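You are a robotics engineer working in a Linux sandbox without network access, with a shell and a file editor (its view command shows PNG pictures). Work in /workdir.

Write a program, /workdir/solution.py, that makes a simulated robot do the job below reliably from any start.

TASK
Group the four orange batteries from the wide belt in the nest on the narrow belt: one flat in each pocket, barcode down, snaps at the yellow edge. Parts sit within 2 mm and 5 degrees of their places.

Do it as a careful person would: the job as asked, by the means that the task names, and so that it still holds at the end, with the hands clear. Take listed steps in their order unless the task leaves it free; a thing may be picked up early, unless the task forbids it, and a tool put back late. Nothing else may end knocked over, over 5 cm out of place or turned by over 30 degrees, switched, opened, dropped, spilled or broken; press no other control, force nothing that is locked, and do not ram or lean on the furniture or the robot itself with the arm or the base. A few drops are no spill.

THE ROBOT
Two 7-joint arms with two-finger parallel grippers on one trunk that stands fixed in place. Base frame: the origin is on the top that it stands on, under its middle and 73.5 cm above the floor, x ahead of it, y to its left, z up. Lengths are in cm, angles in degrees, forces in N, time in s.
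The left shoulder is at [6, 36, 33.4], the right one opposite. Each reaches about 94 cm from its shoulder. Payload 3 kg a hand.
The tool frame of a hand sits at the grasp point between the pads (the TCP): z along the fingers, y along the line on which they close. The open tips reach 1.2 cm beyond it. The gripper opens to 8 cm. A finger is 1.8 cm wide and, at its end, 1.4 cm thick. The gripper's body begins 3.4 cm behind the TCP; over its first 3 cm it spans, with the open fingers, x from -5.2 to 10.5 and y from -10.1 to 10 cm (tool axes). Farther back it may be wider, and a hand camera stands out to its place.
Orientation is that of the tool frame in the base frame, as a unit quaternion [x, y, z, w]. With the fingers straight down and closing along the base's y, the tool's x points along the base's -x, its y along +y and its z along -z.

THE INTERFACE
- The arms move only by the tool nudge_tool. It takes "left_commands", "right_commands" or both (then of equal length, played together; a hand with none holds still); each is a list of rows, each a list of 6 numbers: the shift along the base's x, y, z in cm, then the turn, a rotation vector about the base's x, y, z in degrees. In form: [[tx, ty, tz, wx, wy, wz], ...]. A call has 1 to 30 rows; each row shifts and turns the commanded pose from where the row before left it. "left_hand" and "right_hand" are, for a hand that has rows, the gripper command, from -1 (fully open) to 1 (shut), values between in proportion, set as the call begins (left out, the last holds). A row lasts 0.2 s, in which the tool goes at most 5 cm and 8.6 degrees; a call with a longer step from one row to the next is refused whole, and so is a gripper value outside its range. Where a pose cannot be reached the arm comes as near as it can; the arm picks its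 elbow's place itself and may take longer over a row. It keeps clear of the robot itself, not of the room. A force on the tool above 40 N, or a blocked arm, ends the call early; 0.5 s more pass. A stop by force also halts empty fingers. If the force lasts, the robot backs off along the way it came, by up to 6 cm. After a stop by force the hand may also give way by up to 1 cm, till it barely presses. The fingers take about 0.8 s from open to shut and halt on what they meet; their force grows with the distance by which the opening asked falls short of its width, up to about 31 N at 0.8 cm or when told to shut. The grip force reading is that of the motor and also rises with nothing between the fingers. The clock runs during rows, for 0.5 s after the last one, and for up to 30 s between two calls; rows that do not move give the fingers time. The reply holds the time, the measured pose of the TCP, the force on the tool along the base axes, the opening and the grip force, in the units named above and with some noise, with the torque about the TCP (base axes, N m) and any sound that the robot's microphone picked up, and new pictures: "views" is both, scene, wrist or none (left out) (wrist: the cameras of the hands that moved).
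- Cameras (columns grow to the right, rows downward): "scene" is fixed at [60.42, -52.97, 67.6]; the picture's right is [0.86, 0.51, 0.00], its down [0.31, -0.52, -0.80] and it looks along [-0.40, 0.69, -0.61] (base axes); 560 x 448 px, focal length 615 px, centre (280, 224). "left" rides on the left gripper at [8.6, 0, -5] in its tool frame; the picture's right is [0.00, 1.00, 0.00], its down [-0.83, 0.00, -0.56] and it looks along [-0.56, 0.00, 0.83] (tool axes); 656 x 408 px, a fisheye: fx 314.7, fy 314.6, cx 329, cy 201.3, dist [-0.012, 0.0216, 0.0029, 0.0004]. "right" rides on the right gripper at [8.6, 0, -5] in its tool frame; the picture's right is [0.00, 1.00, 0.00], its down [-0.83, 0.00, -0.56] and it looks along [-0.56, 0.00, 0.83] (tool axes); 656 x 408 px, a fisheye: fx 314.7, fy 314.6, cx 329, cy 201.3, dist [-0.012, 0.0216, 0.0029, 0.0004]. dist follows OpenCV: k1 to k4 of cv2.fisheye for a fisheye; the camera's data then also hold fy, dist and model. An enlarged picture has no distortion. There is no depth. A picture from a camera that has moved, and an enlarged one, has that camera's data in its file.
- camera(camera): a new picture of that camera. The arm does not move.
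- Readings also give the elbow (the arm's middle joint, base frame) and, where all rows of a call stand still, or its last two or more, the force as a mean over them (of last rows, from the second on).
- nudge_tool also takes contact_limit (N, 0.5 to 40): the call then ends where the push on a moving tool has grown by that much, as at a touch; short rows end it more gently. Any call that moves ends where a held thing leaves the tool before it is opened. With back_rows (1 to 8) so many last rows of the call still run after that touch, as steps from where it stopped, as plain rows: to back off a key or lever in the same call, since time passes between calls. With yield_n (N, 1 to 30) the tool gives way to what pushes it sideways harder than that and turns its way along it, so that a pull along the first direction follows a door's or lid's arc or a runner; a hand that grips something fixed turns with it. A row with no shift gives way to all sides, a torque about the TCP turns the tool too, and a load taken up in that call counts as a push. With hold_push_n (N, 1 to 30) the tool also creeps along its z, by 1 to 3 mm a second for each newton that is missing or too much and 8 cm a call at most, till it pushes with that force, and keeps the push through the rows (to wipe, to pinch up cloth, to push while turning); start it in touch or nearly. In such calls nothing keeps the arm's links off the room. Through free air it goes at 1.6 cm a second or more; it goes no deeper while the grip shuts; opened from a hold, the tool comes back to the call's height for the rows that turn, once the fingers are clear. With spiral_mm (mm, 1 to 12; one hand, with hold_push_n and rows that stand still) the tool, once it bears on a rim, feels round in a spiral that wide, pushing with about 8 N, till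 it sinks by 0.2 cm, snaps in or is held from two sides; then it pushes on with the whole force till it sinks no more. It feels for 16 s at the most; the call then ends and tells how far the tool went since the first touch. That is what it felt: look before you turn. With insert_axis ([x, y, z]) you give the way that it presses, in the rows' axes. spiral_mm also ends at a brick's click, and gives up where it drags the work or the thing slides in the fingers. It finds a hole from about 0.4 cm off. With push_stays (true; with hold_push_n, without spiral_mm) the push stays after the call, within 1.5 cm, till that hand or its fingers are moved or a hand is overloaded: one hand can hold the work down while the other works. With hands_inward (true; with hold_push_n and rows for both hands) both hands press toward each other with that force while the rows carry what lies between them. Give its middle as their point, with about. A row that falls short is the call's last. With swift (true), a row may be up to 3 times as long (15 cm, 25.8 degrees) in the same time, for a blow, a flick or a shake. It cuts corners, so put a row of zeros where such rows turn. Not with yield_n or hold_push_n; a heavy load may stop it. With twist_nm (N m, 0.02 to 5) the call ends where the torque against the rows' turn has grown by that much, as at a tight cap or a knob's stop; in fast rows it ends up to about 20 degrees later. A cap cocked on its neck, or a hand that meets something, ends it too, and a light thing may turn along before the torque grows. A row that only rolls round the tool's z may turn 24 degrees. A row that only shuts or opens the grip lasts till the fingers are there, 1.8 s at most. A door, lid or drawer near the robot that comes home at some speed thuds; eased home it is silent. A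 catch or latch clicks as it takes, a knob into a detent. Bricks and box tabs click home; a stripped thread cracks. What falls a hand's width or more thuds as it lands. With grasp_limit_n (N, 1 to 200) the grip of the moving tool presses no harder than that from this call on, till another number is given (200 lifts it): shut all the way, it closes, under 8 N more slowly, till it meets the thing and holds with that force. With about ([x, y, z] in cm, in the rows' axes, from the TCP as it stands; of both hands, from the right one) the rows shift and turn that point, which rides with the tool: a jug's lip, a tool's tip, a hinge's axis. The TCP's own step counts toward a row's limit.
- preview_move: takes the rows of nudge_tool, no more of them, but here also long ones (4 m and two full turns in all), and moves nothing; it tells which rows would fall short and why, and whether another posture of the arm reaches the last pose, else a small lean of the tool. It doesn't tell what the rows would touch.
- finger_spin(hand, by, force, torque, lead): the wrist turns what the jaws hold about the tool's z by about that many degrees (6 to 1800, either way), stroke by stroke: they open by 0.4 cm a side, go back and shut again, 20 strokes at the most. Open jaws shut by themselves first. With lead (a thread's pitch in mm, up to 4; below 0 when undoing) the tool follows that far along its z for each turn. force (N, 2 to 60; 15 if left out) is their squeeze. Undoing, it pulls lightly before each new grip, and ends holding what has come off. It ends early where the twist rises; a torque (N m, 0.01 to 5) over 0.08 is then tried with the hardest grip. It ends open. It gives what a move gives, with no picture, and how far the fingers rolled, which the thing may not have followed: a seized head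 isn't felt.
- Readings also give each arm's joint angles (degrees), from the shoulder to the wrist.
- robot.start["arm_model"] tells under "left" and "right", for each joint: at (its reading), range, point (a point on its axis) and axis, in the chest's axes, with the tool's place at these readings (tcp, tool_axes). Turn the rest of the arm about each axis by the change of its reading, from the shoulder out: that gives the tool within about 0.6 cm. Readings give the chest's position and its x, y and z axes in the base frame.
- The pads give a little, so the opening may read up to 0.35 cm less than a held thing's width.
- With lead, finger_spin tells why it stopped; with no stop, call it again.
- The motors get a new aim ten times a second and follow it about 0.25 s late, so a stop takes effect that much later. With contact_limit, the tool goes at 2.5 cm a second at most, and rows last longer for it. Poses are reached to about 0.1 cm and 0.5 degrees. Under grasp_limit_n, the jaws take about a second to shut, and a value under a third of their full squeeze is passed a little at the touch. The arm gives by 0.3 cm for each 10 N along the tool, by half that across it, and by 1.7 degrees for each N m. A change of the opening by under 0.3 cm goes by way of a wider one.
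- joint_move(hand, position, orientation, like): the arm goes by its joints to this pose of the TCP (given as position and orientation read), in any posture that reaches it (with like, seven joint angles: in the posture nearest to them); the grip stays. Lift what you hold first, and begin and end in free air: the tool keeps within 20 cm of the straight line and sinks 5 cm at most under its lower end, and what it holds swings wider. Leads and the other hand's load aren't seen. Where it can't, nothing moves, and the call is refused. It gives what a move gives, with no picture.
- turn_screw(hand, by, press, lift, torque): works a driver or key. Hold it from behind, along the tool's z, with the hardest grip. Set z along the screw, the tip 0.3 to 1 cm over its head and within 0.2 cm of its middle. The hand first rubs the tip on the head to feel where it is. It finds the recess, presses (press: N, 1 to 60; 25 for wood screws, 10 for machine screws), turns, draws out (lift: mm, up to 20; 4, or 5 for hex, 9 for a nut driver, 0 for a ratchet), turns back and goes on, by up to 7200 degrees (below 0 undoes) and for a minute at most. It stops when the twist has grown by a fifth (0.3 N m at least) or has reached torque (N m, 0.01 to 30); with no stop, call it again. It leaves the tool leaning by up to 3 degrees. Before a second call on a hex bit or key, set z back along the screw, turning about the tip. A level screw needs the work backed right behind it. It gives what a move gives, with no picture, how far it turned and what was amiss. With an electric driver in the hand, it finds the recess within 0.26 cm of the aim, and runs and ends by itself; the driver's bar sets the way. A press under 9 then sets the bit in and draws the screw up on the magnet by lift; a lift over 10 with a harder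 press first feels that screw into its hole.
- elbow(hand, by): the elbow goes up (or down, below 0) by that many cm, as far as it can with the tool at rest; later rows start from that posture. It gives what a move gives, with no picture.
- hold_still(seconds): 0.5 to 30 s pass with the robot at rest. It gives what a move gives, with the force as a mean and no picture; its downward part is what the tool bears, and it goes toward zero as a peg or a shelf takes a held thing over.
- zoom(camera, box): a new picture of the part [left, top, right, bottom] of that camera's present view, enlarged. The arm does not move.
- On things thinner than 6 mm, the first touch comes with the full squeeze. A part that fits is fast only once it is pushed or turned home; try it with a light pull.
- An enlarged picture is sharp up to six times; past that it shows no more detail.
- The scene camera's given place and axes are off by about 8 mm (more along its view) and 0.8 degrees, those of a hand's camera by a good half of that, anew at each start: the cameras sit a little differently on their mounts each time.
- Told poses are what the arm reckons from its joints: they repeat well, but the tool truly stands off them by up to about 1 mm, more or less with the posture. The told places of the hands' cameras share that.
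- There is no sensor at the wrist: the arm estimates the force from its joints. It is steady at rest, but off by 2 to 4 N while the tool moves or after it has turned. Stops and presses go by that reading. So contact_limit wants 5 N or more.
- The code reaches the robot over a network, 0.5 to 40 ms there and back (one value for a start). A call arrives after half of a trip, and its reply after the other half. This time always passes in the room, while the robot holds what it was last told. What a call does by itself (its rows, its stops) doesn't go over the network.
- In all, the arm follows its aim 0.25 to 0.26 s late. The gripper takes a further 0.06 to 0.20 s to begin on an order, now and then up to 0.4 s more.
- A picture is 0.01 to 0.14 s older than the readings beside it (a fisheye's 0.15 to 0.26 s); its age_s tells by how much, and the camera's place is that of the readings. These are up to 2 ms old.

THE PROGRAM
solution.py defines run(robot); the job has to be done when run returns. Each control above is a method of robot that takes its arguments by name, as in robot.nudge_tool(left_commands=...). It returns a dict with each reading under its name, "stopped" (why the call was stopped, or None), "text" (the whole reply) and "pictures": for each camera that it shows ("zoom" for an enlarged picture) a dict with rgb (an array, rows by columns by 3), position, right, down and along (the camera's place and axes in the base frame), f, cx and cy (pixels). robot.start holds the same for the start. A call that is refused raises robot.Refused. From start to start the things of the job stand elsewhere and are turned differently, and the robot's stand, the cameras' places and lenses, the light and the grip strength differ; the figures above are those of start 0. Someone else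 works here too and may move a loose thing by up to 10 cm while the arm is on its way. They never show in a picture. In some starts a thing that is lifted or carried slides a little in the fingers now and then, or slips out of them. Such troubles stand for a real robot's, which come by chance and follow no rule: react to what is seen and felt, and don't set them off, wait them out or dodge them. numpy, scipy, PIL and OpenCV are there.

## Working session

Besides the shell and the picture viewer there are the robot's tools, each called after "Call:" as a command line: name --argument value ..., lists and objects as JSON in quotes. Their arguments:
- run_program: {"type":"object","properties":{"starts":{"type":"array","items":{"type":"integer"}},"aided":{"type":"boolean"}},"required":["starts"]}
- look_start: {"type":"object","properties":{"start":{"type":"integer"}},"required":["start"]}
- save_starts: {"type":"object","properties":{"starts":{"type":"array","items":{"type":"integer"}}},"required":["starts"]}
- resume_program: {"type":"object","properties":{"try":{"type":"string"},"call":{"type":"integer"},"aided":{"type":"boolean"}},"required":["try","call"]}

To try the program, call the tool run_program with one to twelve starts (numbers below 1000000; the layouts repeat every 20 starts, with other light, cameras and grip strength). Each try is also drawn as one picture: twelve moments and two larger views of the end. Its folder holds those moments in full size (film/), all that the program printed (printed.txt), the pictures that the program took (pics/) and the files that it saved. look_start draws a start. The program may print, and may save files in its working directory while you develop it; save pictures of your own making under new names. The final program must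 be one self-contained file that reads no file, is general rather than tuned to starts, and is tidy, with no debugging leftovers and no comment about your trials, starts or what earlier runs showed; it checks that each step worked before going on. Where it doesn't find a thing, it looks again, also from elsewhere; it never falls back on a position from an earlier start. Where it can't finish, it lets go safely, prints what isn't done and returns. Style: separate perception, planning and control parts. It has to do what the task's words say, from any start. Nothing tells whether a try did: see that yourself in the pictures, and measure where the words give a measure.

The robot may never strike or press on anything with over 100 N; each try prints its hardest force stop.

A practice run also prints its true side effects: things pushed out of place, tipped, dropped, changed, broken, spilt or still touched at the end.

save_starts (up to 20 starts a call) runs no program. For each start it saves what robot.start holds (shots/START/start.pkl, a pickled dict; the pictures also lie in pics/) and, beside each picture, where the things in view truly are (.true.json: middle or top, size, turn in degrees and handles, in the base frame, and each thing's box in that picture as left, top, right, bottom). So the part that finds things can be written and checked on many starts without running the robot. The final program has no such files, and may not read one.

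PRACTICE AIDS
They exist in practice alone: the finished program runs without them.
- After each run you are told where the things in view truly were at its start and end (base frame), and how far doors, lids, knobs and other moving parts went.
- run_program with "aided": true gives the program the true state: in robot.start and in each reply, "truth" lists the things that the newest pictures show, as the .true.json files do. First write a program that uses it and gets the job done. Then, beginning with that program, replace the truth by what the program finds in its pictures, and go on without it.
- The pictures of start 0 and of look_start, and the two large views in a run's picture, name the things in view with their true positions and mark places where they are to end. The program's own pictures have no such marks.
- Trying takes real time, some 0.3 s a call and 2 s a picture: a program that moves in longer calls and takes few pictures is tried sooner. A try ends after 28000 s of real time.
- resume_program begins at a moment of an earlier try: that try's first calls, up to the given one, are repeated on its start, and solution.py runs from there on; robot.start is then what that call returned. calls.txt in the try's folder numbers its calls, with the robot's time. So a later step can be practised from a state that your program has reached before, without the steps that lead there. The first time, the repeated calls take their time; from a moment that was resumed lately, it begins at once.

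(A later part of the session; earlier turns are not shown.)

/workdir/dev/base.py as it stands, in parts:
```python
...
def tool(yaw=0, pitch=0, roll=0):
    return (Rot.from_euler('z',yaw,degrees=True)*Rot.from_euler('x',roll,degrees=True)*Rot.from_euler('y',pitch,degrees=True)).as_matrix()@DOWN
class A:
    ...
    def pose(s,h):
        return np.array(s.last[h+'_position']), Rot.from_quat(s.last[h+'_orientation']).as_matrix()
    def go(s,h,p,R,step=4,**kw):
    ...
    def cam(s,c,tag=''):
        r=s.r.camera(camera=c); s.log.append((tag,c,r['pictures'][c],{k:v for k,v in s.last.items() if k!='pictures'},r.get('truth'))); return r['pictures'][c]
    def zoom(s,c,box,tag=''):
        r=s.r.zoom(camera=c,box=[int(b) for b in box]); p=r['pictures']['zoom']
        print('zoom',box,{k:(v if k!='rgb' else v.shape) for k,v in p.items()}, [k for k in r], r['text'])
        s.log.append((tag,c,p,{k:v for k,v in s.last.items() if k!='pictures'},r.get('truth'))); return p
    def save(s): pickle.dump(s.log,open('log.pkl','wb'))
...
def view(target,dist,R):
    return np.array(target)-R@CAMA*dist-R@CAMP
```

View /workdir/pics/e0.png

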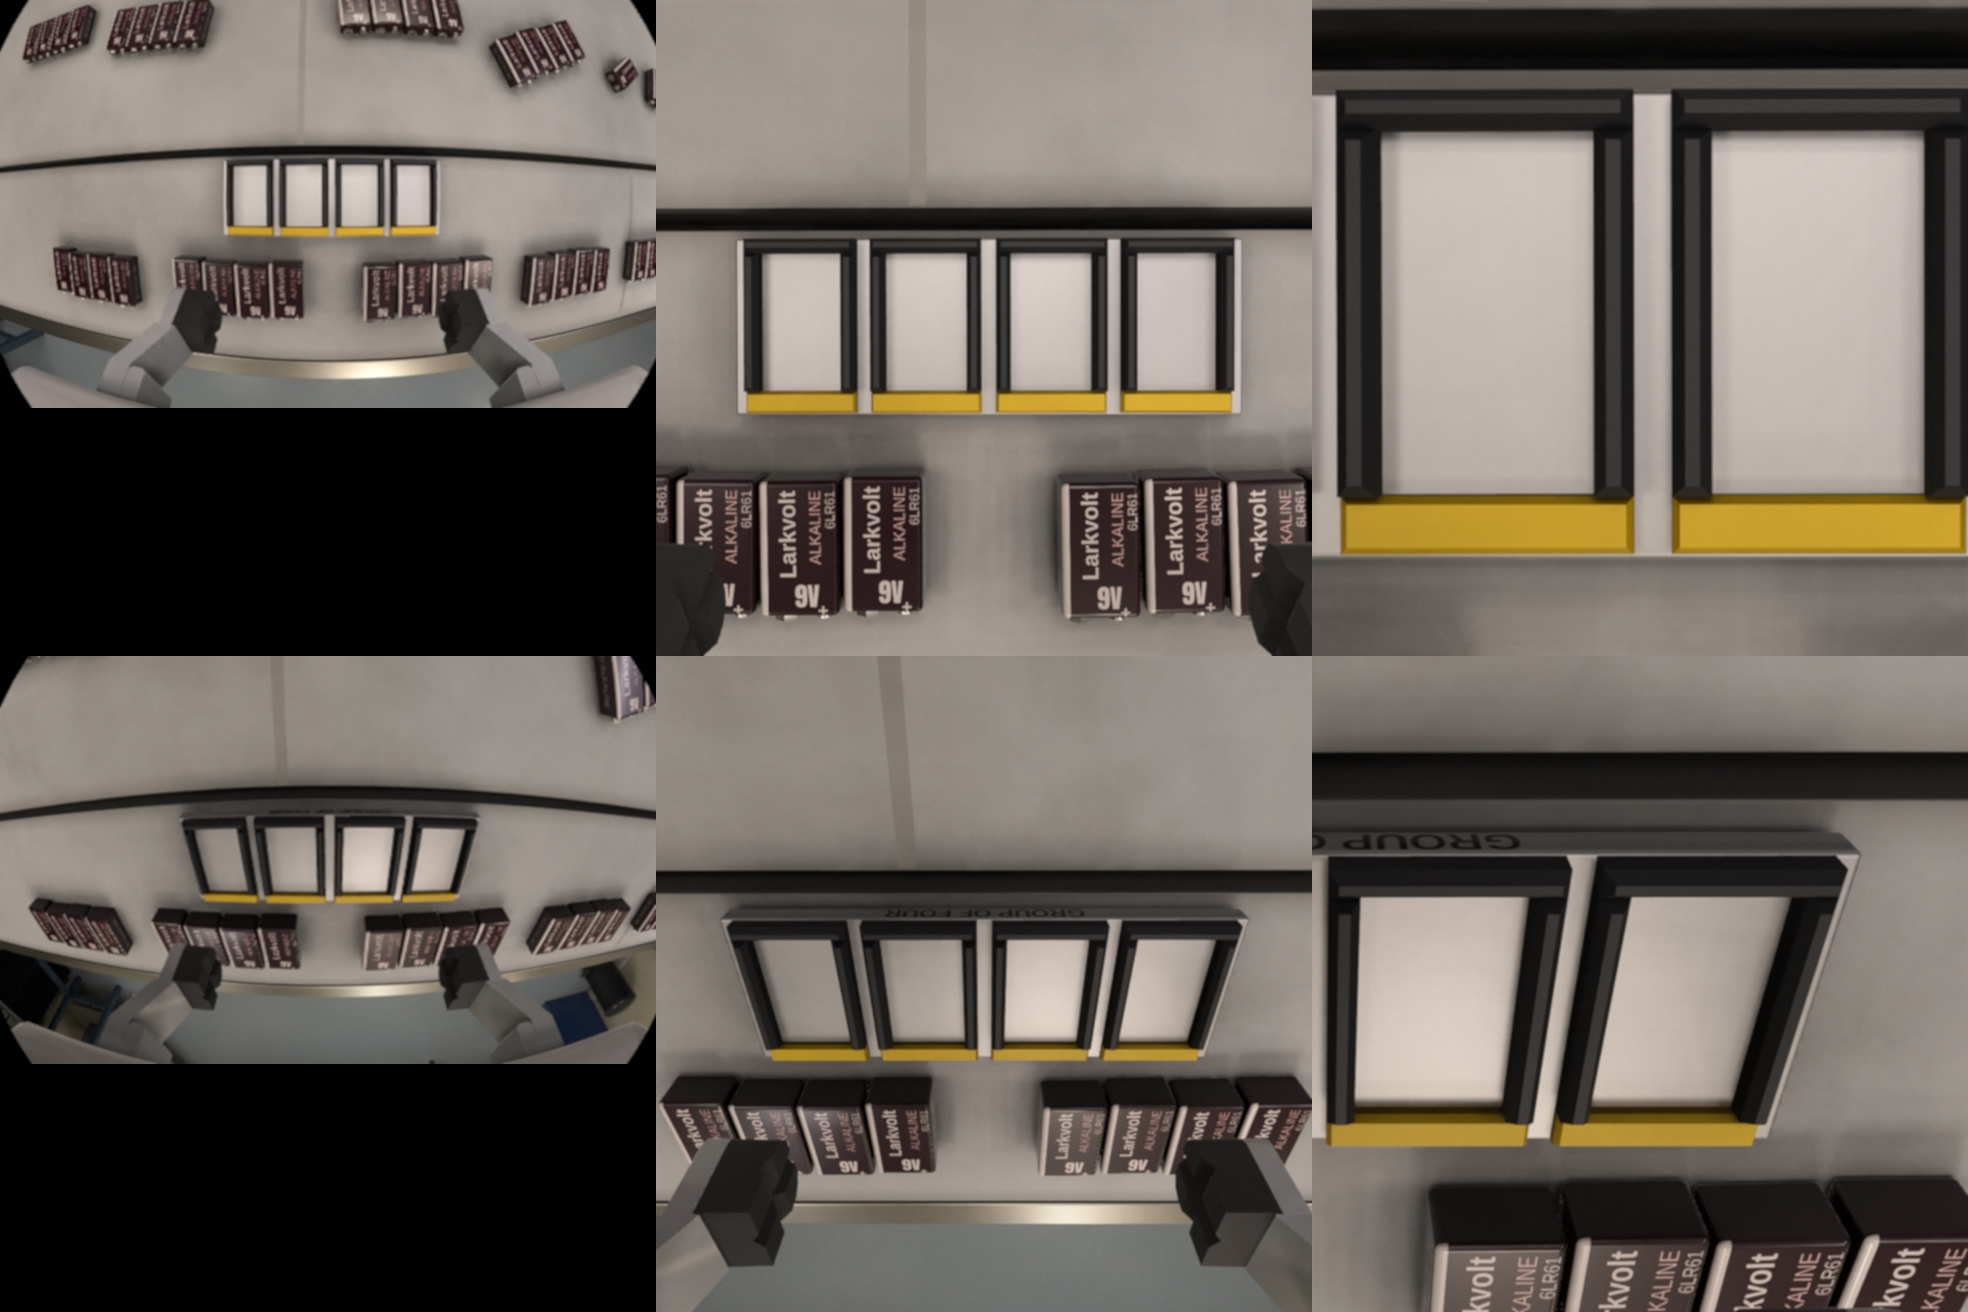

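View /workdir/pics/e1.png

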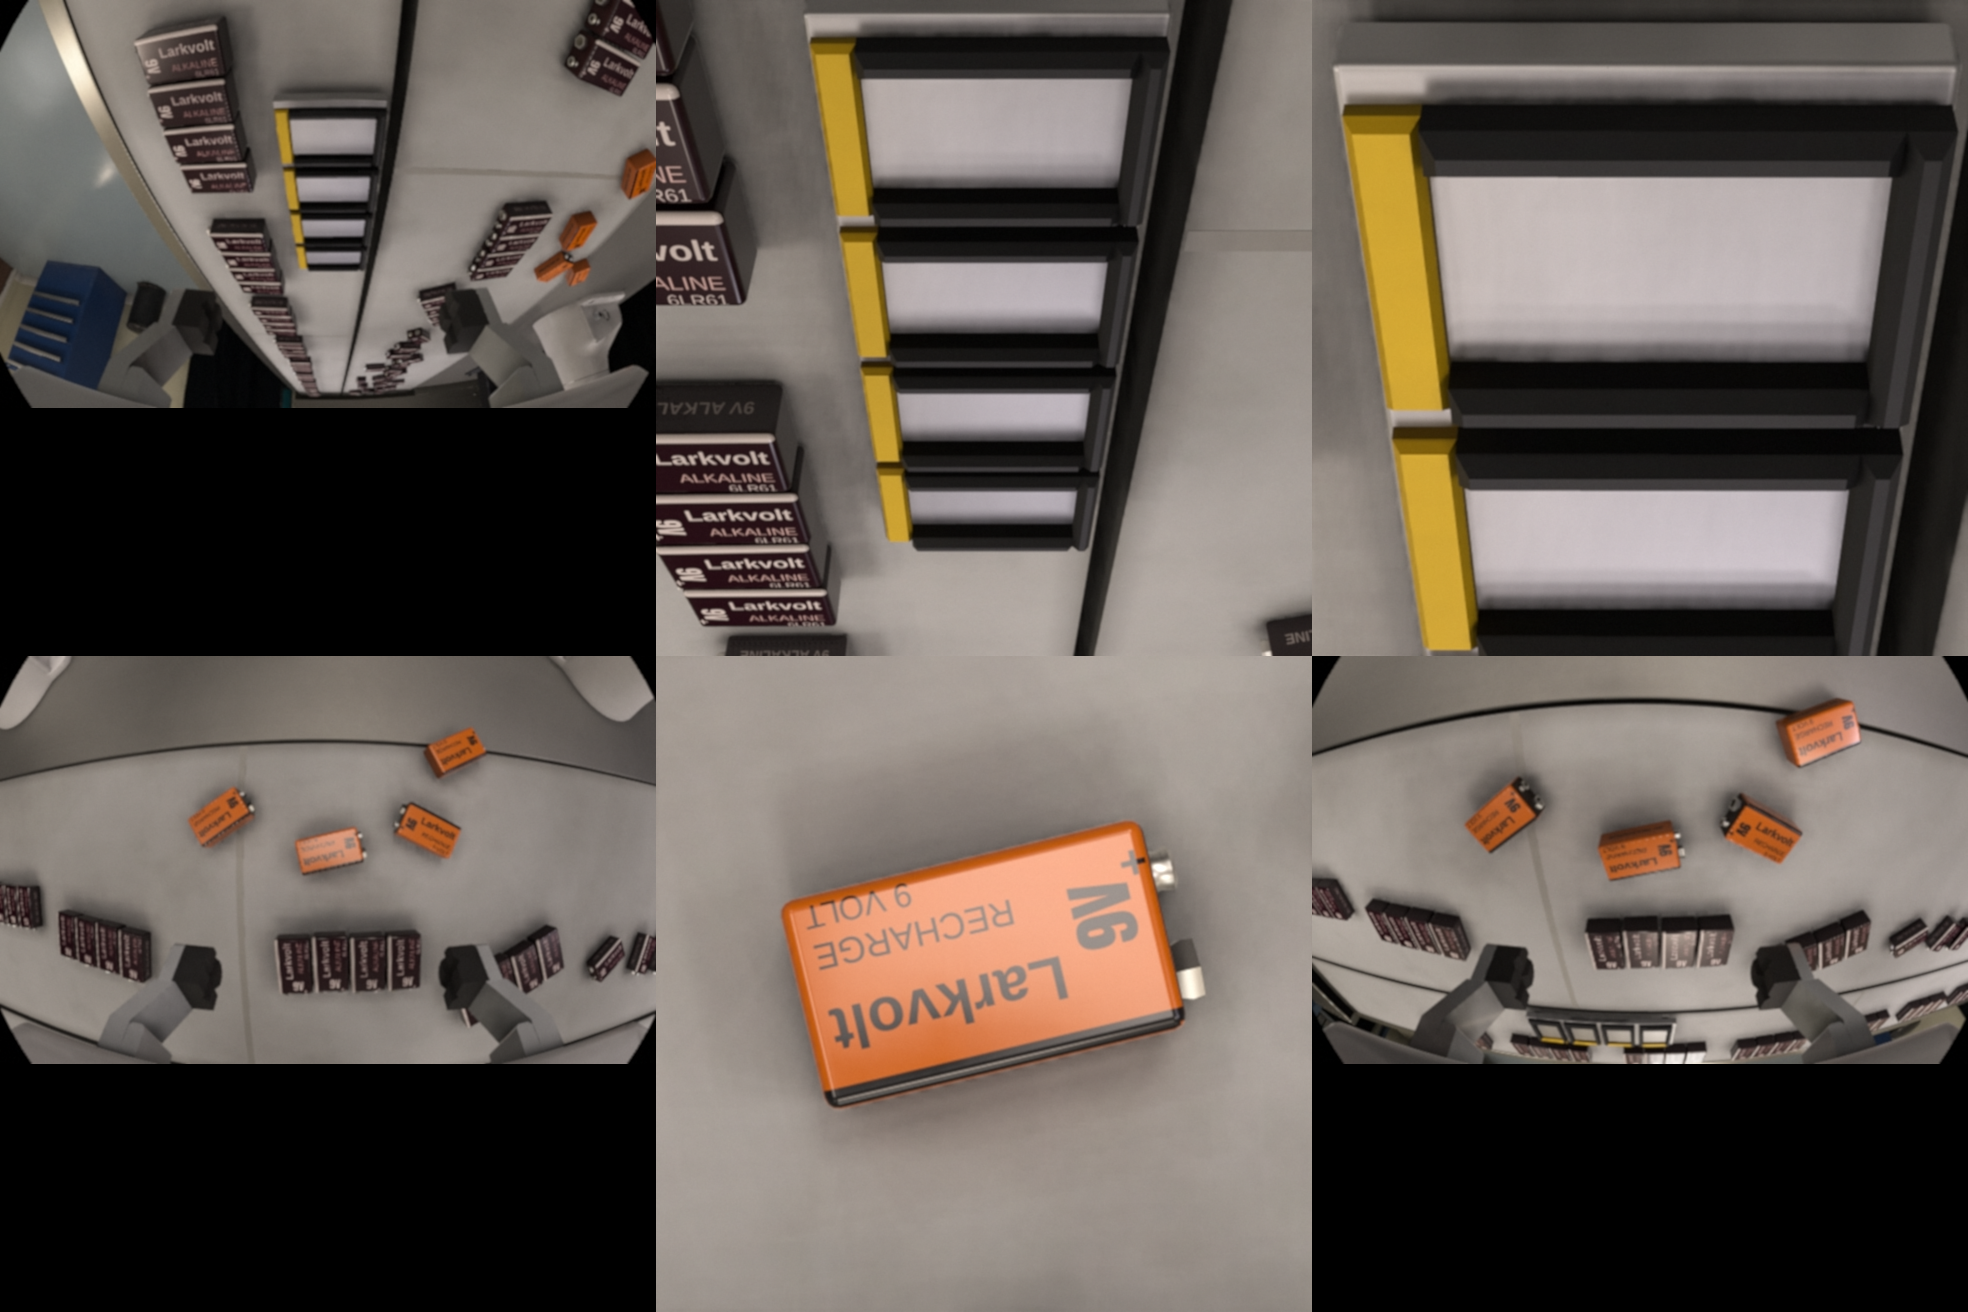

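View /workdir/pics/e2.png

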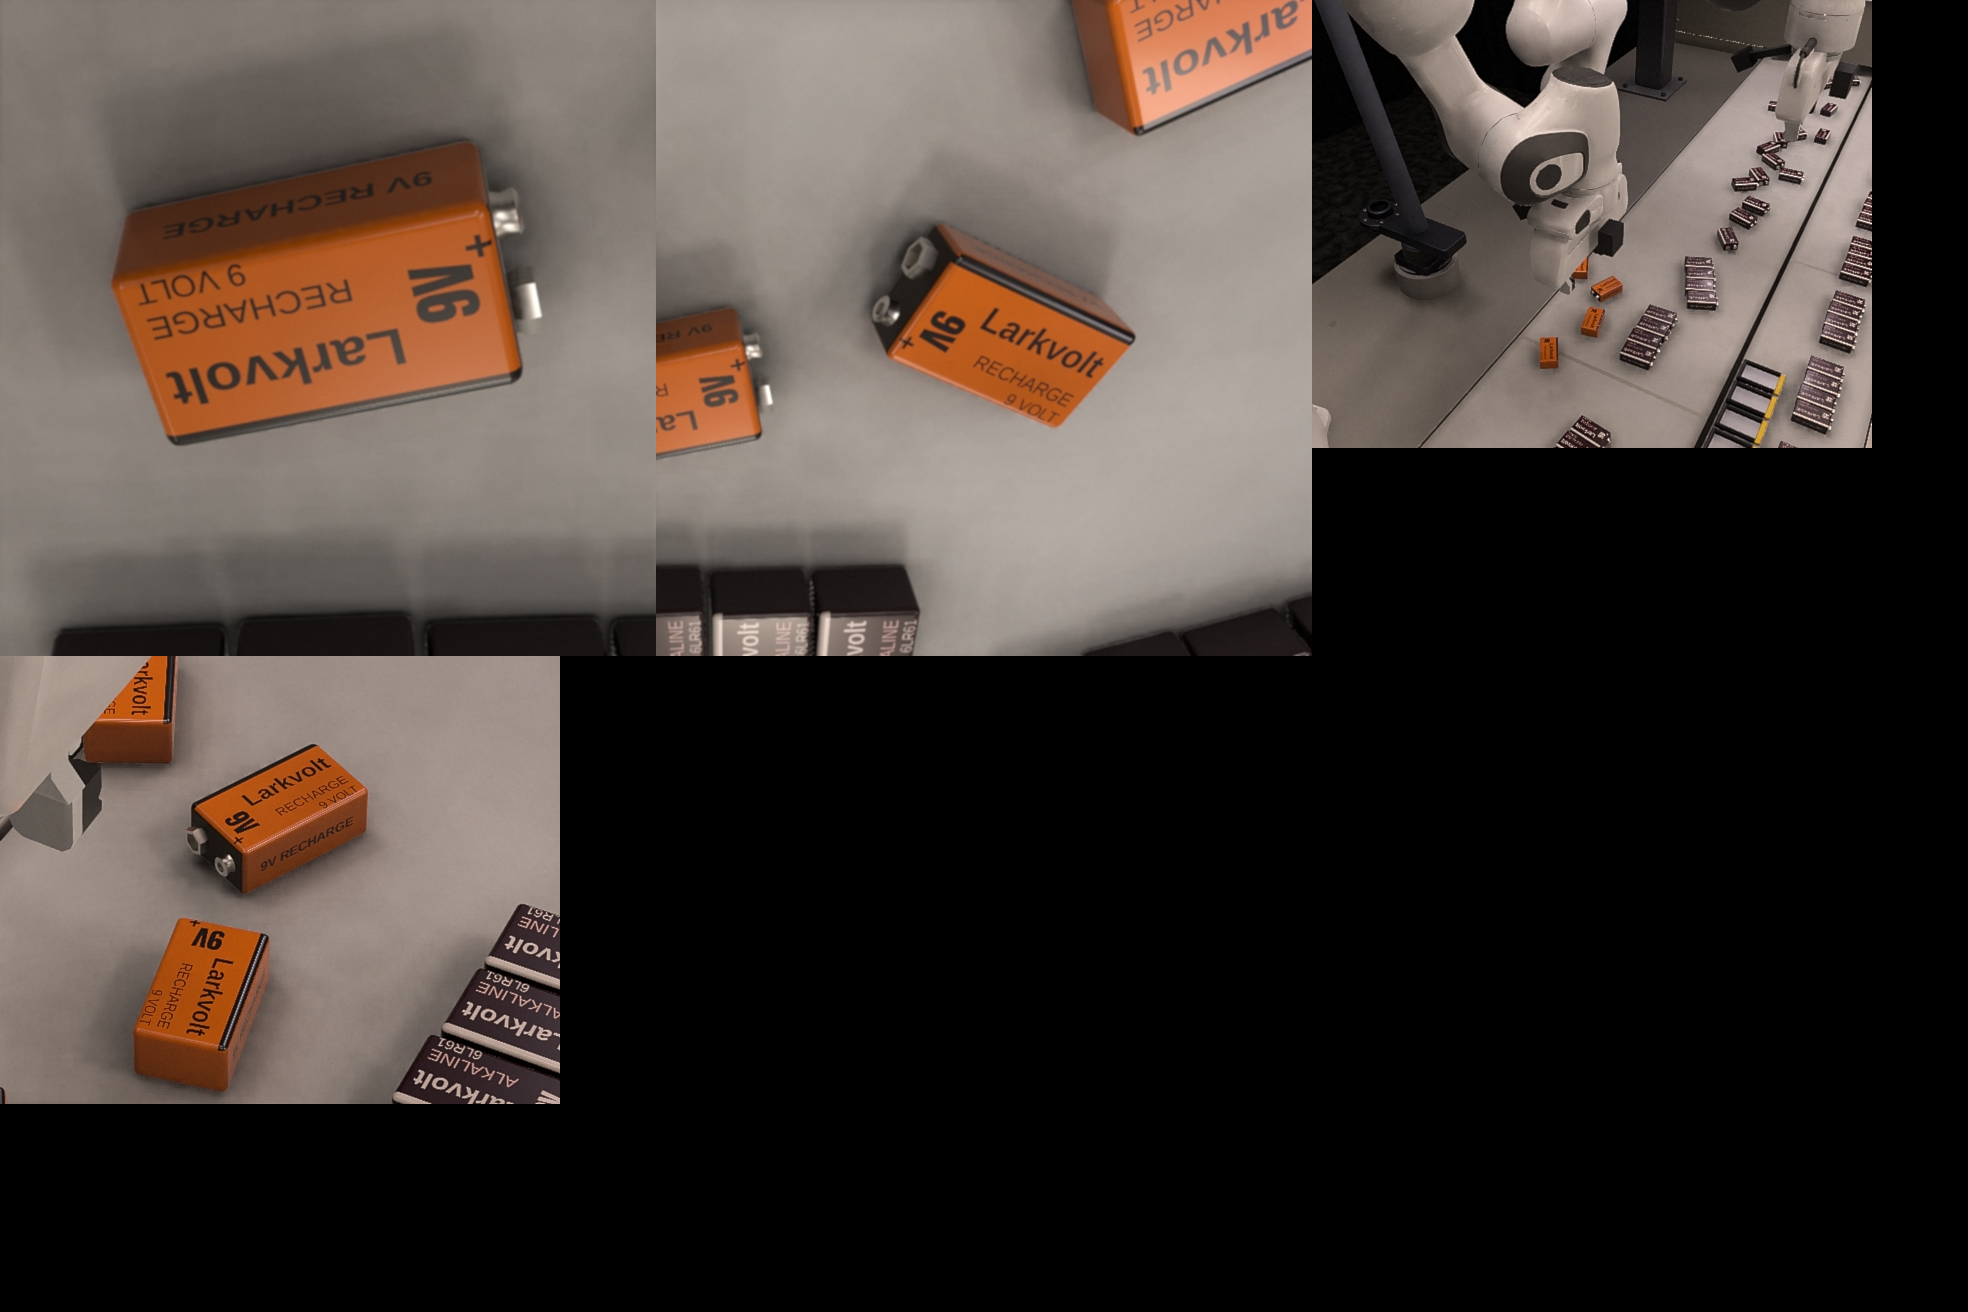

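```bash
cd /workdir; sed -i "s/^        print('zoom'.*$//" dev/base.py; cat dev/base.py > solution.py; cat >> solution.py <<'EOF'
def grip(w): return 1-w/4.0
def run(robot):
    a=A(robot)
    nest=np.array([53.8,-0.5,0.8])
    for yaw,pitch,d in [(0,34,24),(0,10,22),(-60,20,24),(60,20,24),(90,0,24),(135,10,24),(180,10,24),(90,25,24)]:
        R=tool(yaw,pitch)
        a.go('right',view(nest,d,R),R); a.last=robot.hold_still(seconds=0.5)
        a.zoom('right',[199,71,459,331],'nest')
        a.zoom('right',[269,141,389,261],'nest')
    b=np.array([26.0,-4.2,1.7]); yaw=-147+270
    for y,p in [(yaw-90,34),(yaw-90,0),(yaw,20),(yaw,0)]:
        R=tool(y,p)
        a.go('right',view(b,18,R),R); a.last=robot.hold_still(seconds=0.5)
        a.zoom('right',[259,131,399,271],'bat')
    R=tool(yaw,0)
    a.go('right',[b[0],b[1],6],R,right_hand=grip(4.5)); a.cam('right','pre')
    a.go('right',[b[0],b[1],1.9],R,step=1); a.cam('right','pre')
    a.last=robot.nudge_tool(right_commands=[[0]*6],right_hand=1); print(a.last['text'])
    a.zoom('right',[229,208,429,408],'held')
    a.go('right',[b[0],b[1],8],R,step=2); a.cam('right','held')
    a.zoom('right',[229,208,429,408],'held')
    print(robot.preview_move(right_commands=[[30,0,0,0,0,-123],[0,70,0,0,0,0]]))
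    R=tool(0,0)
    a.go('right',[53.8,-0.5-2.1,5],R); a.cam('right','held')
    a.zoom('right',[179,208,479,408],'held')
    print([t for t in a.log[-1][4] if 'block' not in t['name']])
    R2=tool(-90,-35)
    a.go('left',view([53.8,-2.6,5],34,R2),R2); a.cam('left','side'); a.zoom('left',[279,151,379,251],'side')
    a.zoom('scene',[370,330,490,448],'side')
    a.save()
EOF
```

```text
(no output)
```

Call:
run_program --starts '[0]' --aided true

```text
start 0: the program ran to its end; ended at 49 s after 61 calls; force stops 0; side effects: charge battery is still touched; picture: runs/004_start0/film.png
truly, at the start (base frame, cm): rechargeable battery middle [28.6, 4.2, 0.9], turned -166.0 degrees; rechargeable battery middle [20.5, 14.2, 0.9], turned -152.0 degrees; rechargeable battery middle [26.0, -4.2, 0.9], turned -147.0 degrees; rechargeable battery middle [26.9, 11.3, 0.9], turned -24.0 degrees; block battery middle [39.5, 33.1, 0.9], turned 35.0 degrees; block battery middle [61.3, -9.6, 0.9], turned 90.0 degrees; block battery middle [61.1, -12.4, 0.9], turned 90.0 degrees; block battery middle [61.3, -6.8, 0.9], turned 91.0 degrees; block battery middle [61.2, -4.0, 0.9], turned 90.0 degrees; block battery middle [37.7, 24.0, 0.9], turned 114.0 degrees; block battery middle [38.9, 21.5, 0.9], turned 115.0 degrees; block battery middle [39.9, 18.8, 0.9], turned 113.0 degrees; block battery middle [61.5, -19.6, 0.9], turned 90.0 degrees; block battery middle [61.3, 26.9, 0.9], turned 90.0 degrees; block battery middle [40.0, 40.4, 0.9], turned 72.0 degrees; block battery middle [61.0, 34.3, 0.9], turned 91.0 degrees
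truly, at the end (base frame, cm): rechargeable battery middle [28.6, 4.2, 0.9], turned -166.0 degrees; rechargeable battery middle [20.5, 14.2, 0.9], turned -152.0 degrees; rechargeable battery middle [53.8, -2.6, 3.9], turned 90.0 degrees; rechargeable battery middle [26.9, 11.3, 0.9], turned -24.0 degrees; grouping nest middle [53.8, -0.5, 0.9], turned 90.0 degrees; block battery middle [61.2, -4.0, 0.9], turned 90.0 degrees; block battery middle [61.3, -6.8, 0.9], turned 91.0 degrees; block battery middle [61.4, 3.2, 0.9], turned 91.0 degrees; block battery middle [61.3, -9.6, 0.9], turned 90.0 degrees; block battery middle [61.2, 6.0, 0.9], turned 91.0 degrees; block battery middle [61.1, -12.4, 0.9], turned 90.0 degrees; block battery middle [61.3, 8.8, 0.9], turned 92.0 degrees; block battery middle [61.2, 11.6, 0.9], turned 91.0 degrees; block battery middle [37.4, 1.4, 0.9], turned 94.0 degrees; block battery middle [37.2, 4.2, 0.9], turned 93.0 degrees; block battery middle [61.4, 18.5, 0.9], turned 91.0 degrees
4.8, 1.7], 'yaw': 94.0, 'tilt': 0, 'foot_top_z': [0.0, 1.7]}, {'name': 'block battery', 'centre': [37.2, 4.2, 0.9], 'size': [2.6, 4.8, 1.7], 'yaw': 93.0, 'tilt': 0, 'foot_top_z': [0.0, 1.7]}, {'name': 'block battery', 'centre': [37.9, -13.0, 0.9], 'size': [2.6, 4.8, 1.7], 'yaw': 84.0, 'tilt': 0, 'foot_top_z': [0.0, 1.7]}, {'name': 'block battery', 'centre': [37.2, 7.0, 0.9], 'size': [2.6, 4.8, 1.7], 'yaw': 93.0, 'tilt': 0, 'foot_top_z': [0.0, 1.7]}, {'name': 'block battery', 'centre': [37.5, -15.8, 0.9], 'size': [2.6, 4.8, 1.7], 'yaw': 84.0, 'tilt': 0, 'foot_top_z': [0.0, 1.7]}, {'name': 'block battery', 'centre': [37.1, 9.8, 0.9], 'size': [2.6, 4.8, 1.7], 'yaw': 93.0, 'tilt': 0, 'foot_top_z': [0.0, 1.7]}, {'name': 'block battery', 'centre': [37.3, -18.6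, 0.9], 'size': [2.6, 4.8, 1.7], 'yaw': 85.0, 'tilt': 0, 'foot_top_z': [0.0, 1.7]}, {'name': 'block battery', 'centre': [37.0, -21.4, 0.9], 'size': [2.6, 4.8, 1.7], 'yaw': 84.0, 'tilt': 0, 'foot_top_z': [0.0, 1.7]}, {'name': 'block battery', 'centre': [41.2, 16.4, 0.9], 'size': [2.6, 4.8, 1.7], 'yaw': 114.0, 'tilt': 0, 'foot_top_z': [0.0, 1.7]}, {'name': 'block battery', 'centre': [34.7, -28.3, 0.9], 'size': [2.6, 4.8, 1.7], 'yaw': 90.0, 'tilt': 0, 'foot_top_z': [0.0, 1.7]}, {'name': 'block battery', 'centre': [39.9, 18.8, 0.9], 'size': [2.6, 4.8, 1.7], 'yaw': 113.0, 'tilt': 0, 'foot_top_z': [0.0, 1.7]}, {'name': 'grouping nest', 'centre': [53.8, -0.5, 0.9], 'size': [17.2, 6.0, 1.8], 'yaw': 90.0, 'tilt': 0, 'foot_top_z': [0.0, 1.8]}], 'pictures': {}}
go right [53.8 -2.6  5. ] err [ 0.    0.06 -0.02] [ 0.34 -0.23  0.23] None [-0.7, -1.3, -0.7] 2.53 [42.6, 32.9, -7.1, 119.1, 8.5, 28.1, 28.9]
[{'name': 'rechargeable battery', 'centre': [28.6, 4.2, 0.9], 'size': [2.6, 4.8, 1.7], 'yaw': -166.0, 'tilt': 0, 'foot_top_z': [0.0, 1.7]}, {'name': 'rechargeable battery', 'centre': [20.5, 14.2, 0.9], 'size': [2.6, 4.8, 1.7], 'yaw': -152.0, 'tilt': 0, 'foot_top_z': [0.0, 1.7]}, {'name': 'rechargeable battery', 'centre': [53.8, -2.6, 3.9], 'size': [2.6, 4.8, 1.7], 'yaw': 90.0, 'tilt': 0, 'foot_top_z': [3.0, 4.8]}, {'name': 'rechargeable battery', 'centre': [26.9, 11.3, 0.9], 'size': [2.6, 4.8, 1.7], 'yaw': -24.0, 'tilt': 0, 'foot_top_z': [0.0, 1.7]}, {'name': 'grouping nest', 'centre': [53.8, -0.5, 0.9], 'size': [17.2, 6.0, 1.8], 'yaw': 90.0, 'tilt': 0, 'foot_top_z': [0.0, 1.8]}]
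go left [53.8  19.22 17.84] err [-0.03  0.05  0.04] [-0.13 -0.3  -0.16] None [2.9, 0.2, 1.3] 8.01 [23.7, 7.1, -11.6, 137.0, 57.3, 43.6, -123.6]
```

```bash
cd /workdir; cat > dev/mont.py <<'EOF'
import cv2,numpy as np
def mont(ims,path,cols=3,size=500,rgb=True,labels=None):
    out=[]
    for i,im in enumerate(ims):
        if im.ndim==2: im=np.dstack([im]*3)
        if rgb: im=im[...,::-1]
        s=size/max(im.shape[:2]); im=cv2.resize(np.ascontiguousarray(im),None,fx=s,fy=s,interpolation=cv2.INTER_AREA if s<1 else cv2.INTER_LINEAR)[:size,:size]
        out.append(im)
    H=max(i.shape[0] for i in out); W=max(i.shape[1] for i in out)
    o2=[]
    for i,im in enumerate(out):
        o=np.zeros((H,W,3),np.uint8); o[:im.shape[0],:im.shape[1]]=im
        if labels is not None: cv2.putText(o,str(labels[i]),(3,14),0,0.45,(0,255,0),1)
        o2.append(o)
    while len(o2)%cols: o2.append(o2[0]*0)
    cv2.imwrite(path,np.vstack([np.hstack(o2[r:r+cols]) for r in range(0,len(o2),cols)]))
EOF
cd runs/004_start0; cut -c1-330 printed.txt; PYTHONPATH=/workdir/dev python3 -c "
import pickle
from mont import mont
L=pickle.load(open('log.pkl','rb'))
mont([l[2]['rgb'] for l in L if l[0] in('held','side','pre')][1:],'/workdir/pics/e0.png',3,560)
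"
```

```text
go right [58.01 -0.5  15.78] err [-0.06  0.06  0.08] [-0.11 -0.03  0.03] None [1.0, -1.2, 0.1] 8.01 [22.4, 45.0, 9.6, 76.5, 9.9, 88.7, 28.2]
go right [52.37 -0.5  14.37] err [ 0.08 -0.01  0.  ] [0.03 0.1  0.34] None [0.8, -1.7, -0.3] 8.01 [28.4, 24.7, 8.0, 112.9, 3.3, 50.9, 33.4]
go right [54.03 -0.9  16.35] err [-0.03 -0.02  0.06] [-0.19 -0.05 -0.3 ] None [0.1, 0.0, -0.8] 8.01 [27.4, 21.0, 5.1, 117.4, 26.3, 43.9, 73.0]
go right [54.03 -0.1  16.35] err [-0.04 -0.02 -0.01] [0.16 0.19 0.17] None [-1.3, -2.5, -0.7] 8.01 [26.3, 31.4, 14.5, 98.2, -14.9, 71.1, -12.9]
go right [53.8  -5.39 15.57] err [-0.03 -0.08 -0.01] [-0.   -0.32  0.08] None [-2.2, -3.0, 0.1] 8.01 [11.8, 18.8, 20.9, 123.6, -10.8, 39.0, -50.0]
go right [55.39 -2.09 16.19] err [0.02 0.06 0.06] [-0.01  0.19 -0.  ] None [-3.7, -3.9, -0.9] 8.01 [13.8, 23.1, 23.4, 116.4, -27.3, 44.1, -79.5]
go right [56.05 -0.5  16.19] err [-0.05  0.06 -0.03] [ 0.06 -0.44  0.58] None [-3.4, -4.4, -0.1] 8.01 [5.8, 24.6, 30.9, 118.4, -32.4, 35.4, -121.2]
go right [53.8   1.31 16.25] err [0.01 0.02 0.04] [ 0.17 -0.25 -0.36] None [-0.6, -2.0, 1.4] 8.01 [30.0, 31.9, 15.2, 98.4, -27.0, 71.2, -31.8]
go right [29.54 -1.9  10.68] err [ 0.1  -0.04  0.03] [ 0.1  0.1 -0. ] None [-0.5, -0.9, 0.6] 8.01 [32.3, 19.1, 18.8, 130.0, 5.0, 64.3, 15.4]
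go right [24.73 -5.03 11.51] err [-0.02 -0.04  0.06] [ 0.11  0.03 -0.23] None [-1.5, -1.7, -0.2] 8.01 [36.2, -3.7, 23.7, 163.2, 4.5, 20.2, 22.8]
go right [24.95 -2.58 11.43] err [ 0.02  0.03 -0.08] [0.05 0.24 0.41] None [-1.7, -2.9, 0.5] 8.01 [38.0, 4.1, 26.4, 150.7, -29.6, 40.2, -33.7]
go right [26.83 -5.47 11.51] err [0.   0.08 0.02] [ 0.05 -0.16  0.28] None [-3.5, -1.5, 0.5] 8.01 [34.0, -2.4, 22.3, 161.8, 2.5, 20.3, -69.2]
go right [26.  -4.2  6. ] err [-0.03 -0.11 -0.04] [-0.05  0.16  0.03] None [-4.2, -3.5, 0.7] 4.51 [36.5, 11.0, 17.1, 159.1, -16.8, 10.8, -53.3]
go right [26.  -4.2  1.9] err [0.02 0.01 0.02] [0.11 0.2  0.03] None [-2.0, -2.6, -0.3] 4.51 [45.3, 20.0, 6.3, 156.1, -25.9, 4.5, -46.1]
clock: 40.6
left_position: [47.81, 29.2, 28.53]
left_orientation: [0.002, 1.0, 0.001, -0.002]
left_contact_force: [-0.2, -0.3, 0.0]
left_mean force: [-0.84, 0.04, -0.24]
left_wrist_torque: [0.1, -0.16, -0.06]
left_width: 8.01
left_finger_force: 0.0
left_joint angles: [5.8, -18.1, 3.4, 145.4, 1.2, 52.8, 8.1]
left_elbow: [4.0, 35.69, 65.99]
right_position: [26.03, -4.18, 1.96]
right_orientation: [0.879, -0.477, -0.002, -0.001]
right_contact_force: [-3.5, -4.1, -0.9]
right_mean force: [-3.11, -3.07, -0.68]
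right_wrist_torque: [0.63, -0.12, -0.13]
right_width: 2.53
right_finger_force: 31.1
right_joint angles: [45.3, 19.9, 6.3, 156.1, -25.9, 4.5, -46.1]
right_elbow: [18.41, -22.21, 60.31]
right joints allow a turn about the tool's z of: [230.0, -200.0]
chest position: [-0.0, -0.01, 33.41]
chest axes: [[1.0, 0.0, 0.0], [0.0, 1.0, 0.0], [0.0, 0.0, 1.0]]
go right [26.  -4.2  8. ] err [-0.05 -0.02 -0.02] [-0.16 -0.3  -0.39] None [-2.4, -3.8, -1.9] 2.53 [33.4, 6.6, 21.9, 159.9, -11.3, 14.3, -56.5]
{'stopped': None, 'text': 'right hand would fall short: row 2 (row 2: the arm would meet the other arm; short by 45.0 cm and 0.0 degrees; no clear posture reaches the last pose from here)', 'right hand would fall short': 'row 2 (row 2: the arm would meet the other arm; short by 45.0 cm and 0.0 degrees; no clear posture reaches t
go right [53.8 -2.6  5. ] err [ 0.    0.06 -0.02] [ 0.34 -0.23  0.23] None [-0.7, -1.3, -0.7] 2.53 [42.6, 32.9, -7.1, 119.1, 8.5, 28.1, 28.9]
[{'name': 'rechargeable battery', 'centre': [28.6, 4.2, 0.9], 'size': [2.6, 4.8, 1.7], 'yaw': -166.0, 'tilt': 0, 'foot_top_z': [0.0, 1.7]}, {'name': 'rechargeable battery', 'centre': [20.5, 14.2, 0.9], 'size': [2.6, 4.8, 1.7], 'yaw': -152.0, 'tilt': 0, 'foot_top_z': [0.0, 1.7]}, {'name': 'rechargeable battery', 'centre': [53.8, 
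go left [53.8  19.22 17.84] err [-0.03  0.05  0.04] [-0.13 -0.3  -0.16] None [2.9, 0.2, 1.3] 8.01 [23.7, 7.1, -11.6, 137.0, 57.3, 43.6, -123.6]Traceback (most recent call last):
  File "<string>", line 3, in <module>
    from mont import mont
  File "/workdir/dev/mont.py", line 1, in <module>
    import cv2,numpy as np
ModuleNotFoundError: No module named 'cv2'
```

View /workdir/pics/e0.png

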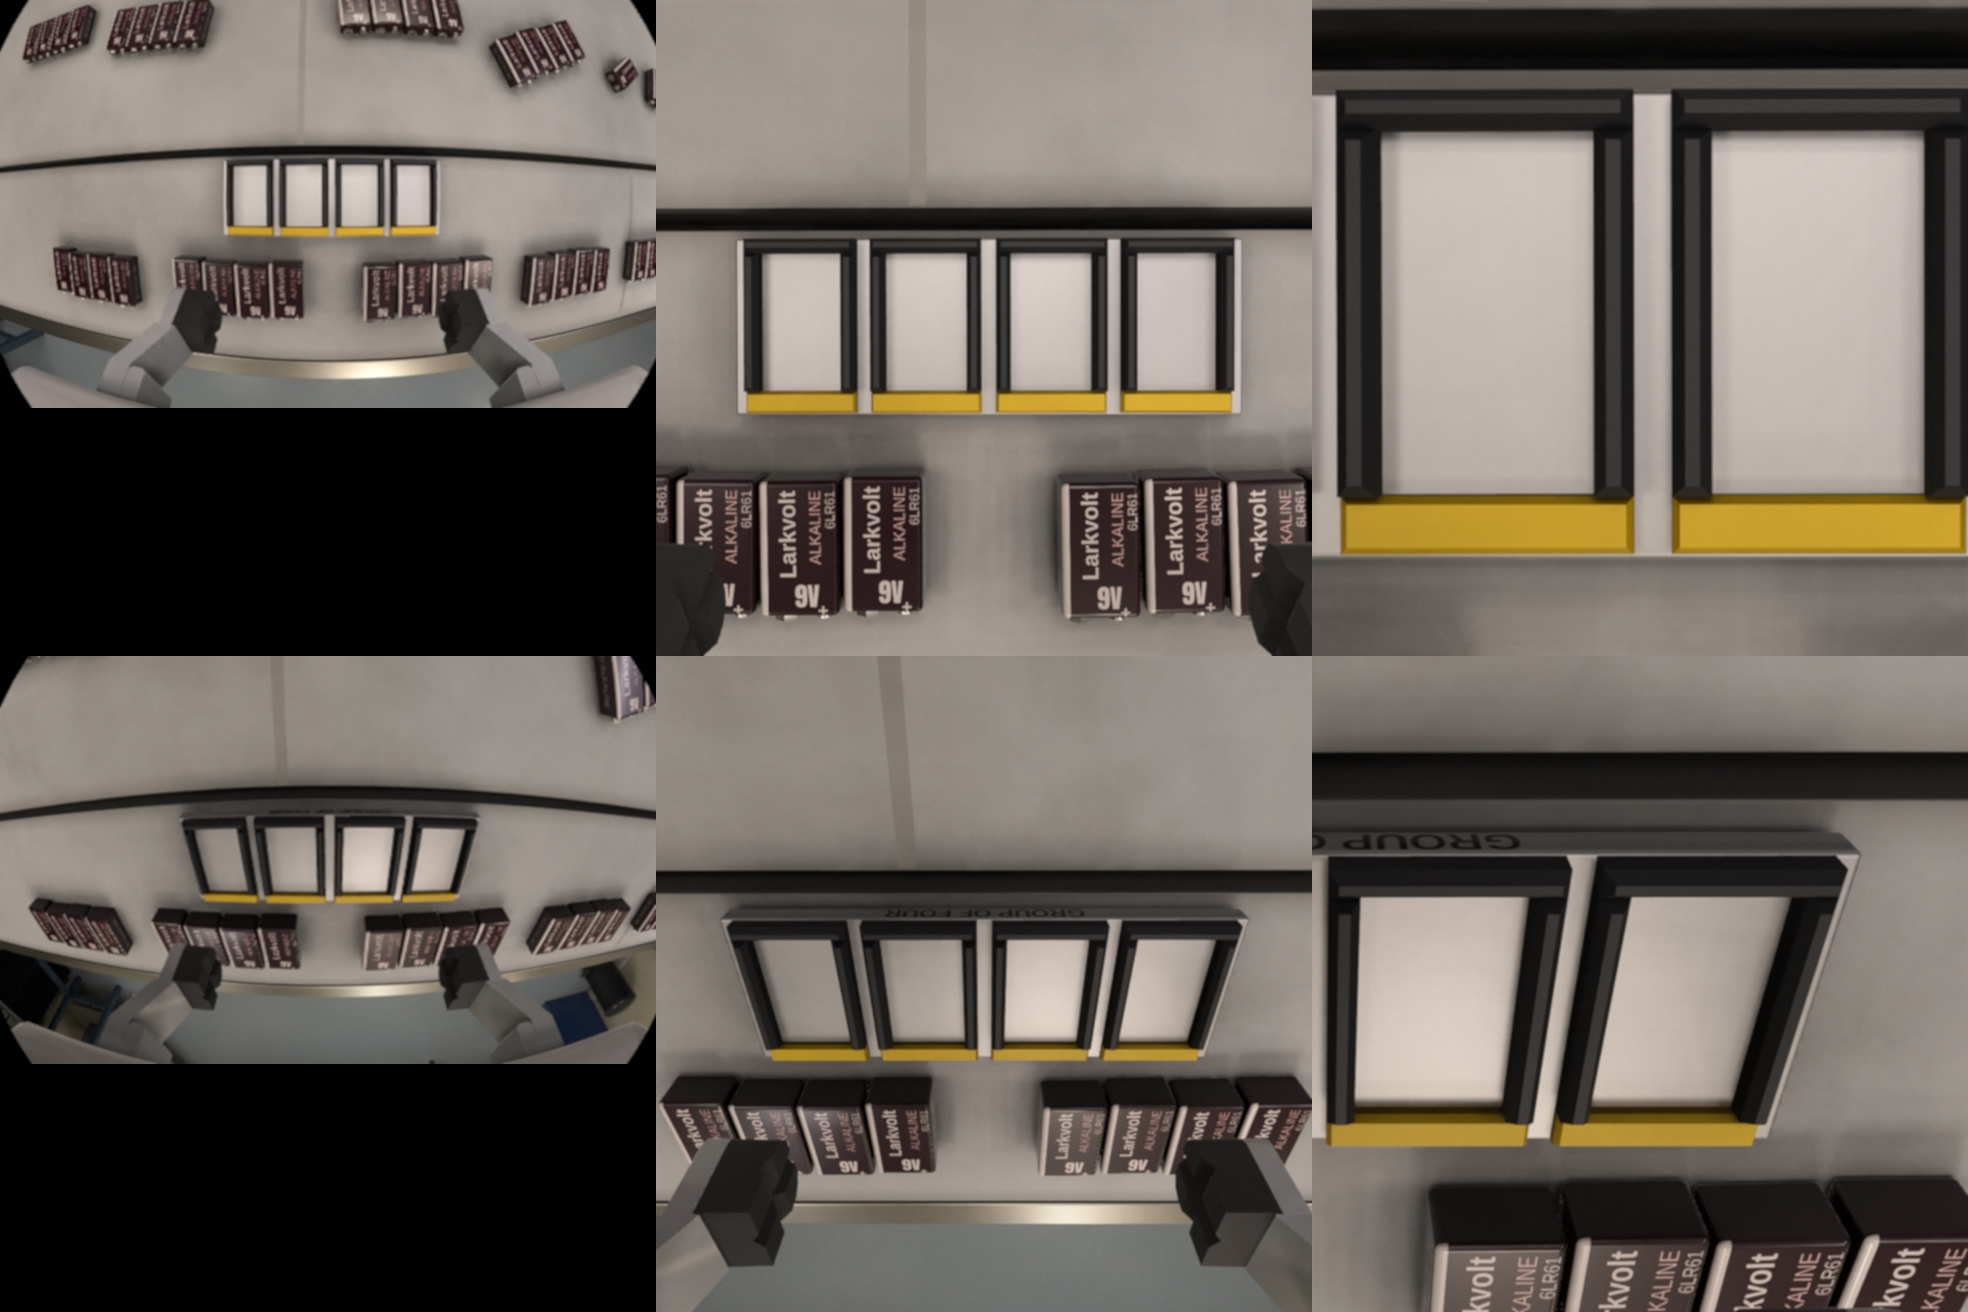

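```bash
cd /workdir/dev; python3 -c "
import pickle
from mont import mont
L=pickle.load(open('../runs/004_start0/log.pkl','rb'))
ims=[l[2]['rgb'] for l in L if l[0] in('held','side','pre')]
mont([ims[i] for i in (0,2,5,6,7,8)],'/workdir/pics/held0.png',3,560)
"
```

```text
(no output)
```

View /workdir/pics/held0.png

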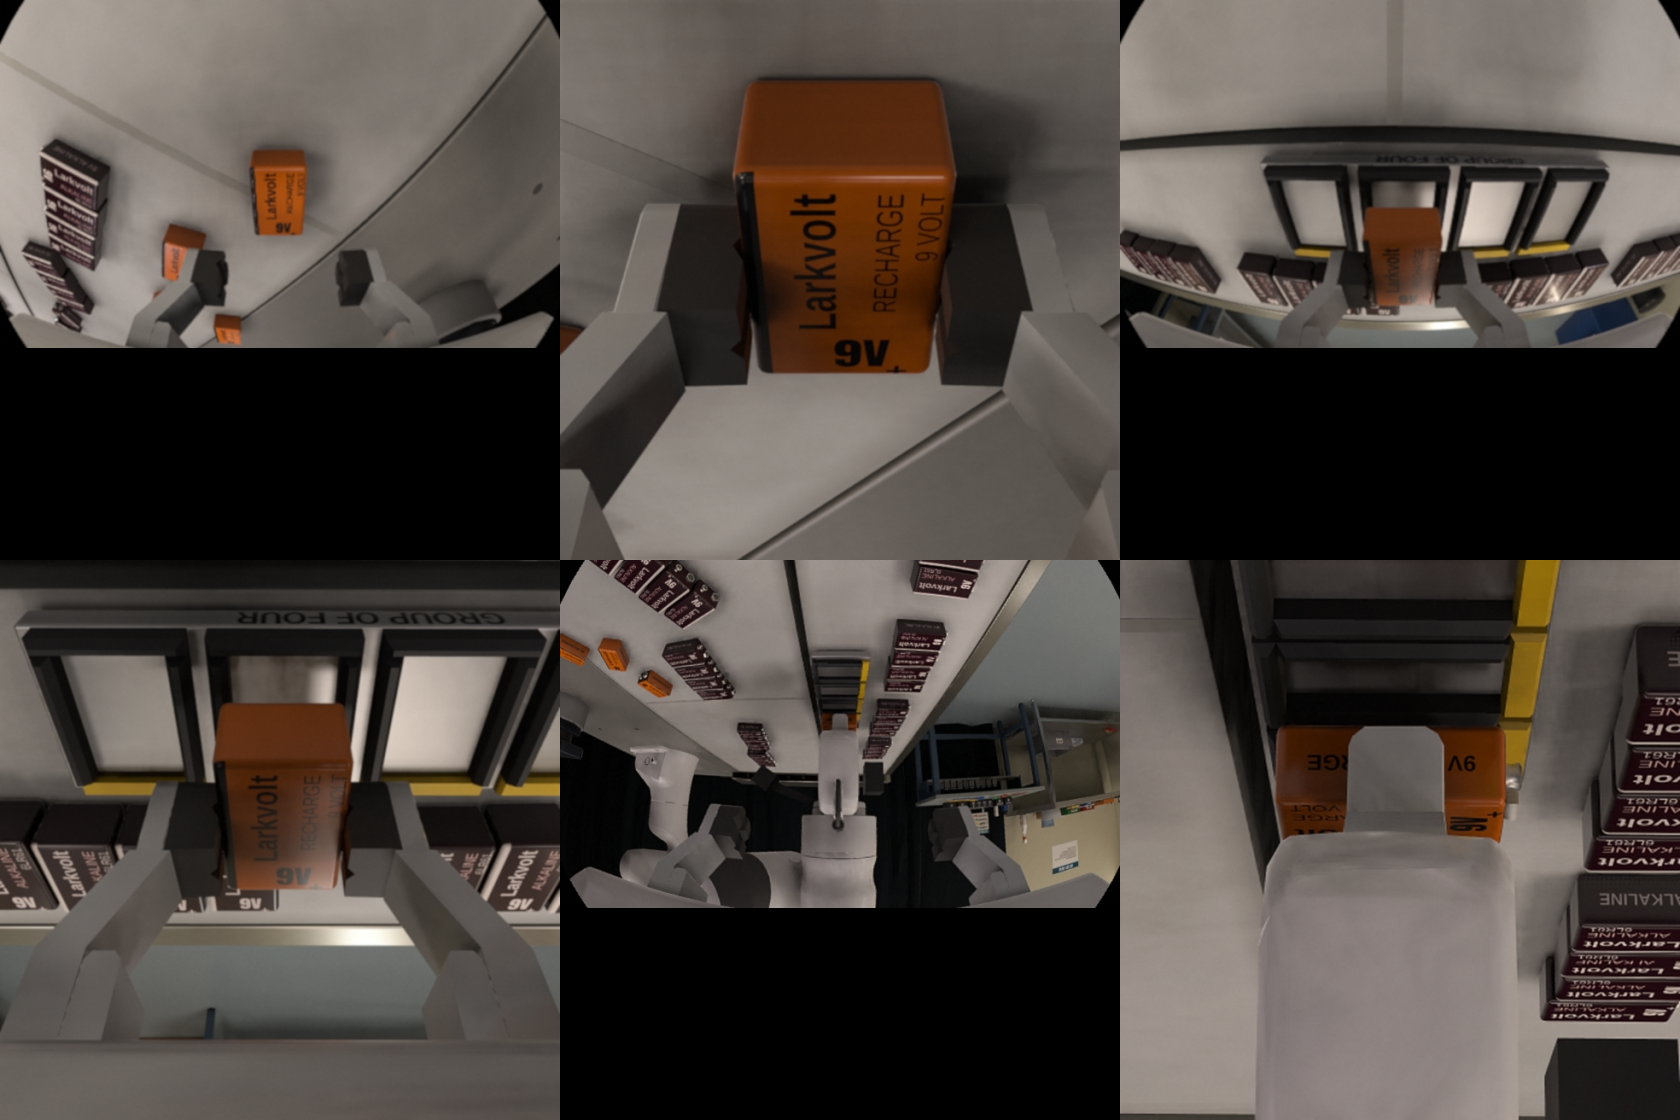

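```bash
cd /workdir; cat dev/base.py > solution.py; cat >> solution.py <<'EOF'
def prev(a,h,poses):
    p0,R0=a.pose(h); rows=[]
    for p,R in poses:
        rows.append([*map(float,np.array(p)-p0),*map(float,Rot.from_matrix(R@R0.T).as_rotvec(degrees=True))]); p0,R0=np.array(p),R
    return a.r.preview_move(**{h+'_commands':rows})['text']
def run(robot):
    a=A(robot)
    for b,yaw in [([25.2,31.5],-174),([24.9,51.6],38),([24.4,40.4],88)]:
        for h in ['left','right']:
            y=(yaw+270+90)%180-90
            print(b,h,y,prev(a,h,[(b+[20],tool(y)),(b+[8],tool(y)),(b+[2],tool(y))]))
    for p,R in [([50,-10,30],tool(90,-60)),([30,-10,45],tool(90,-60)),([50,-10,30],tool(170,-50)),([45,-25,30],tool(0,-50)),([45,-25,30],tool(-75,-45))]:
        a.go('right',p,R); a.cam('right')
    a.cam('scene')
    a.save()
EOF
```

```text
(no output)
```

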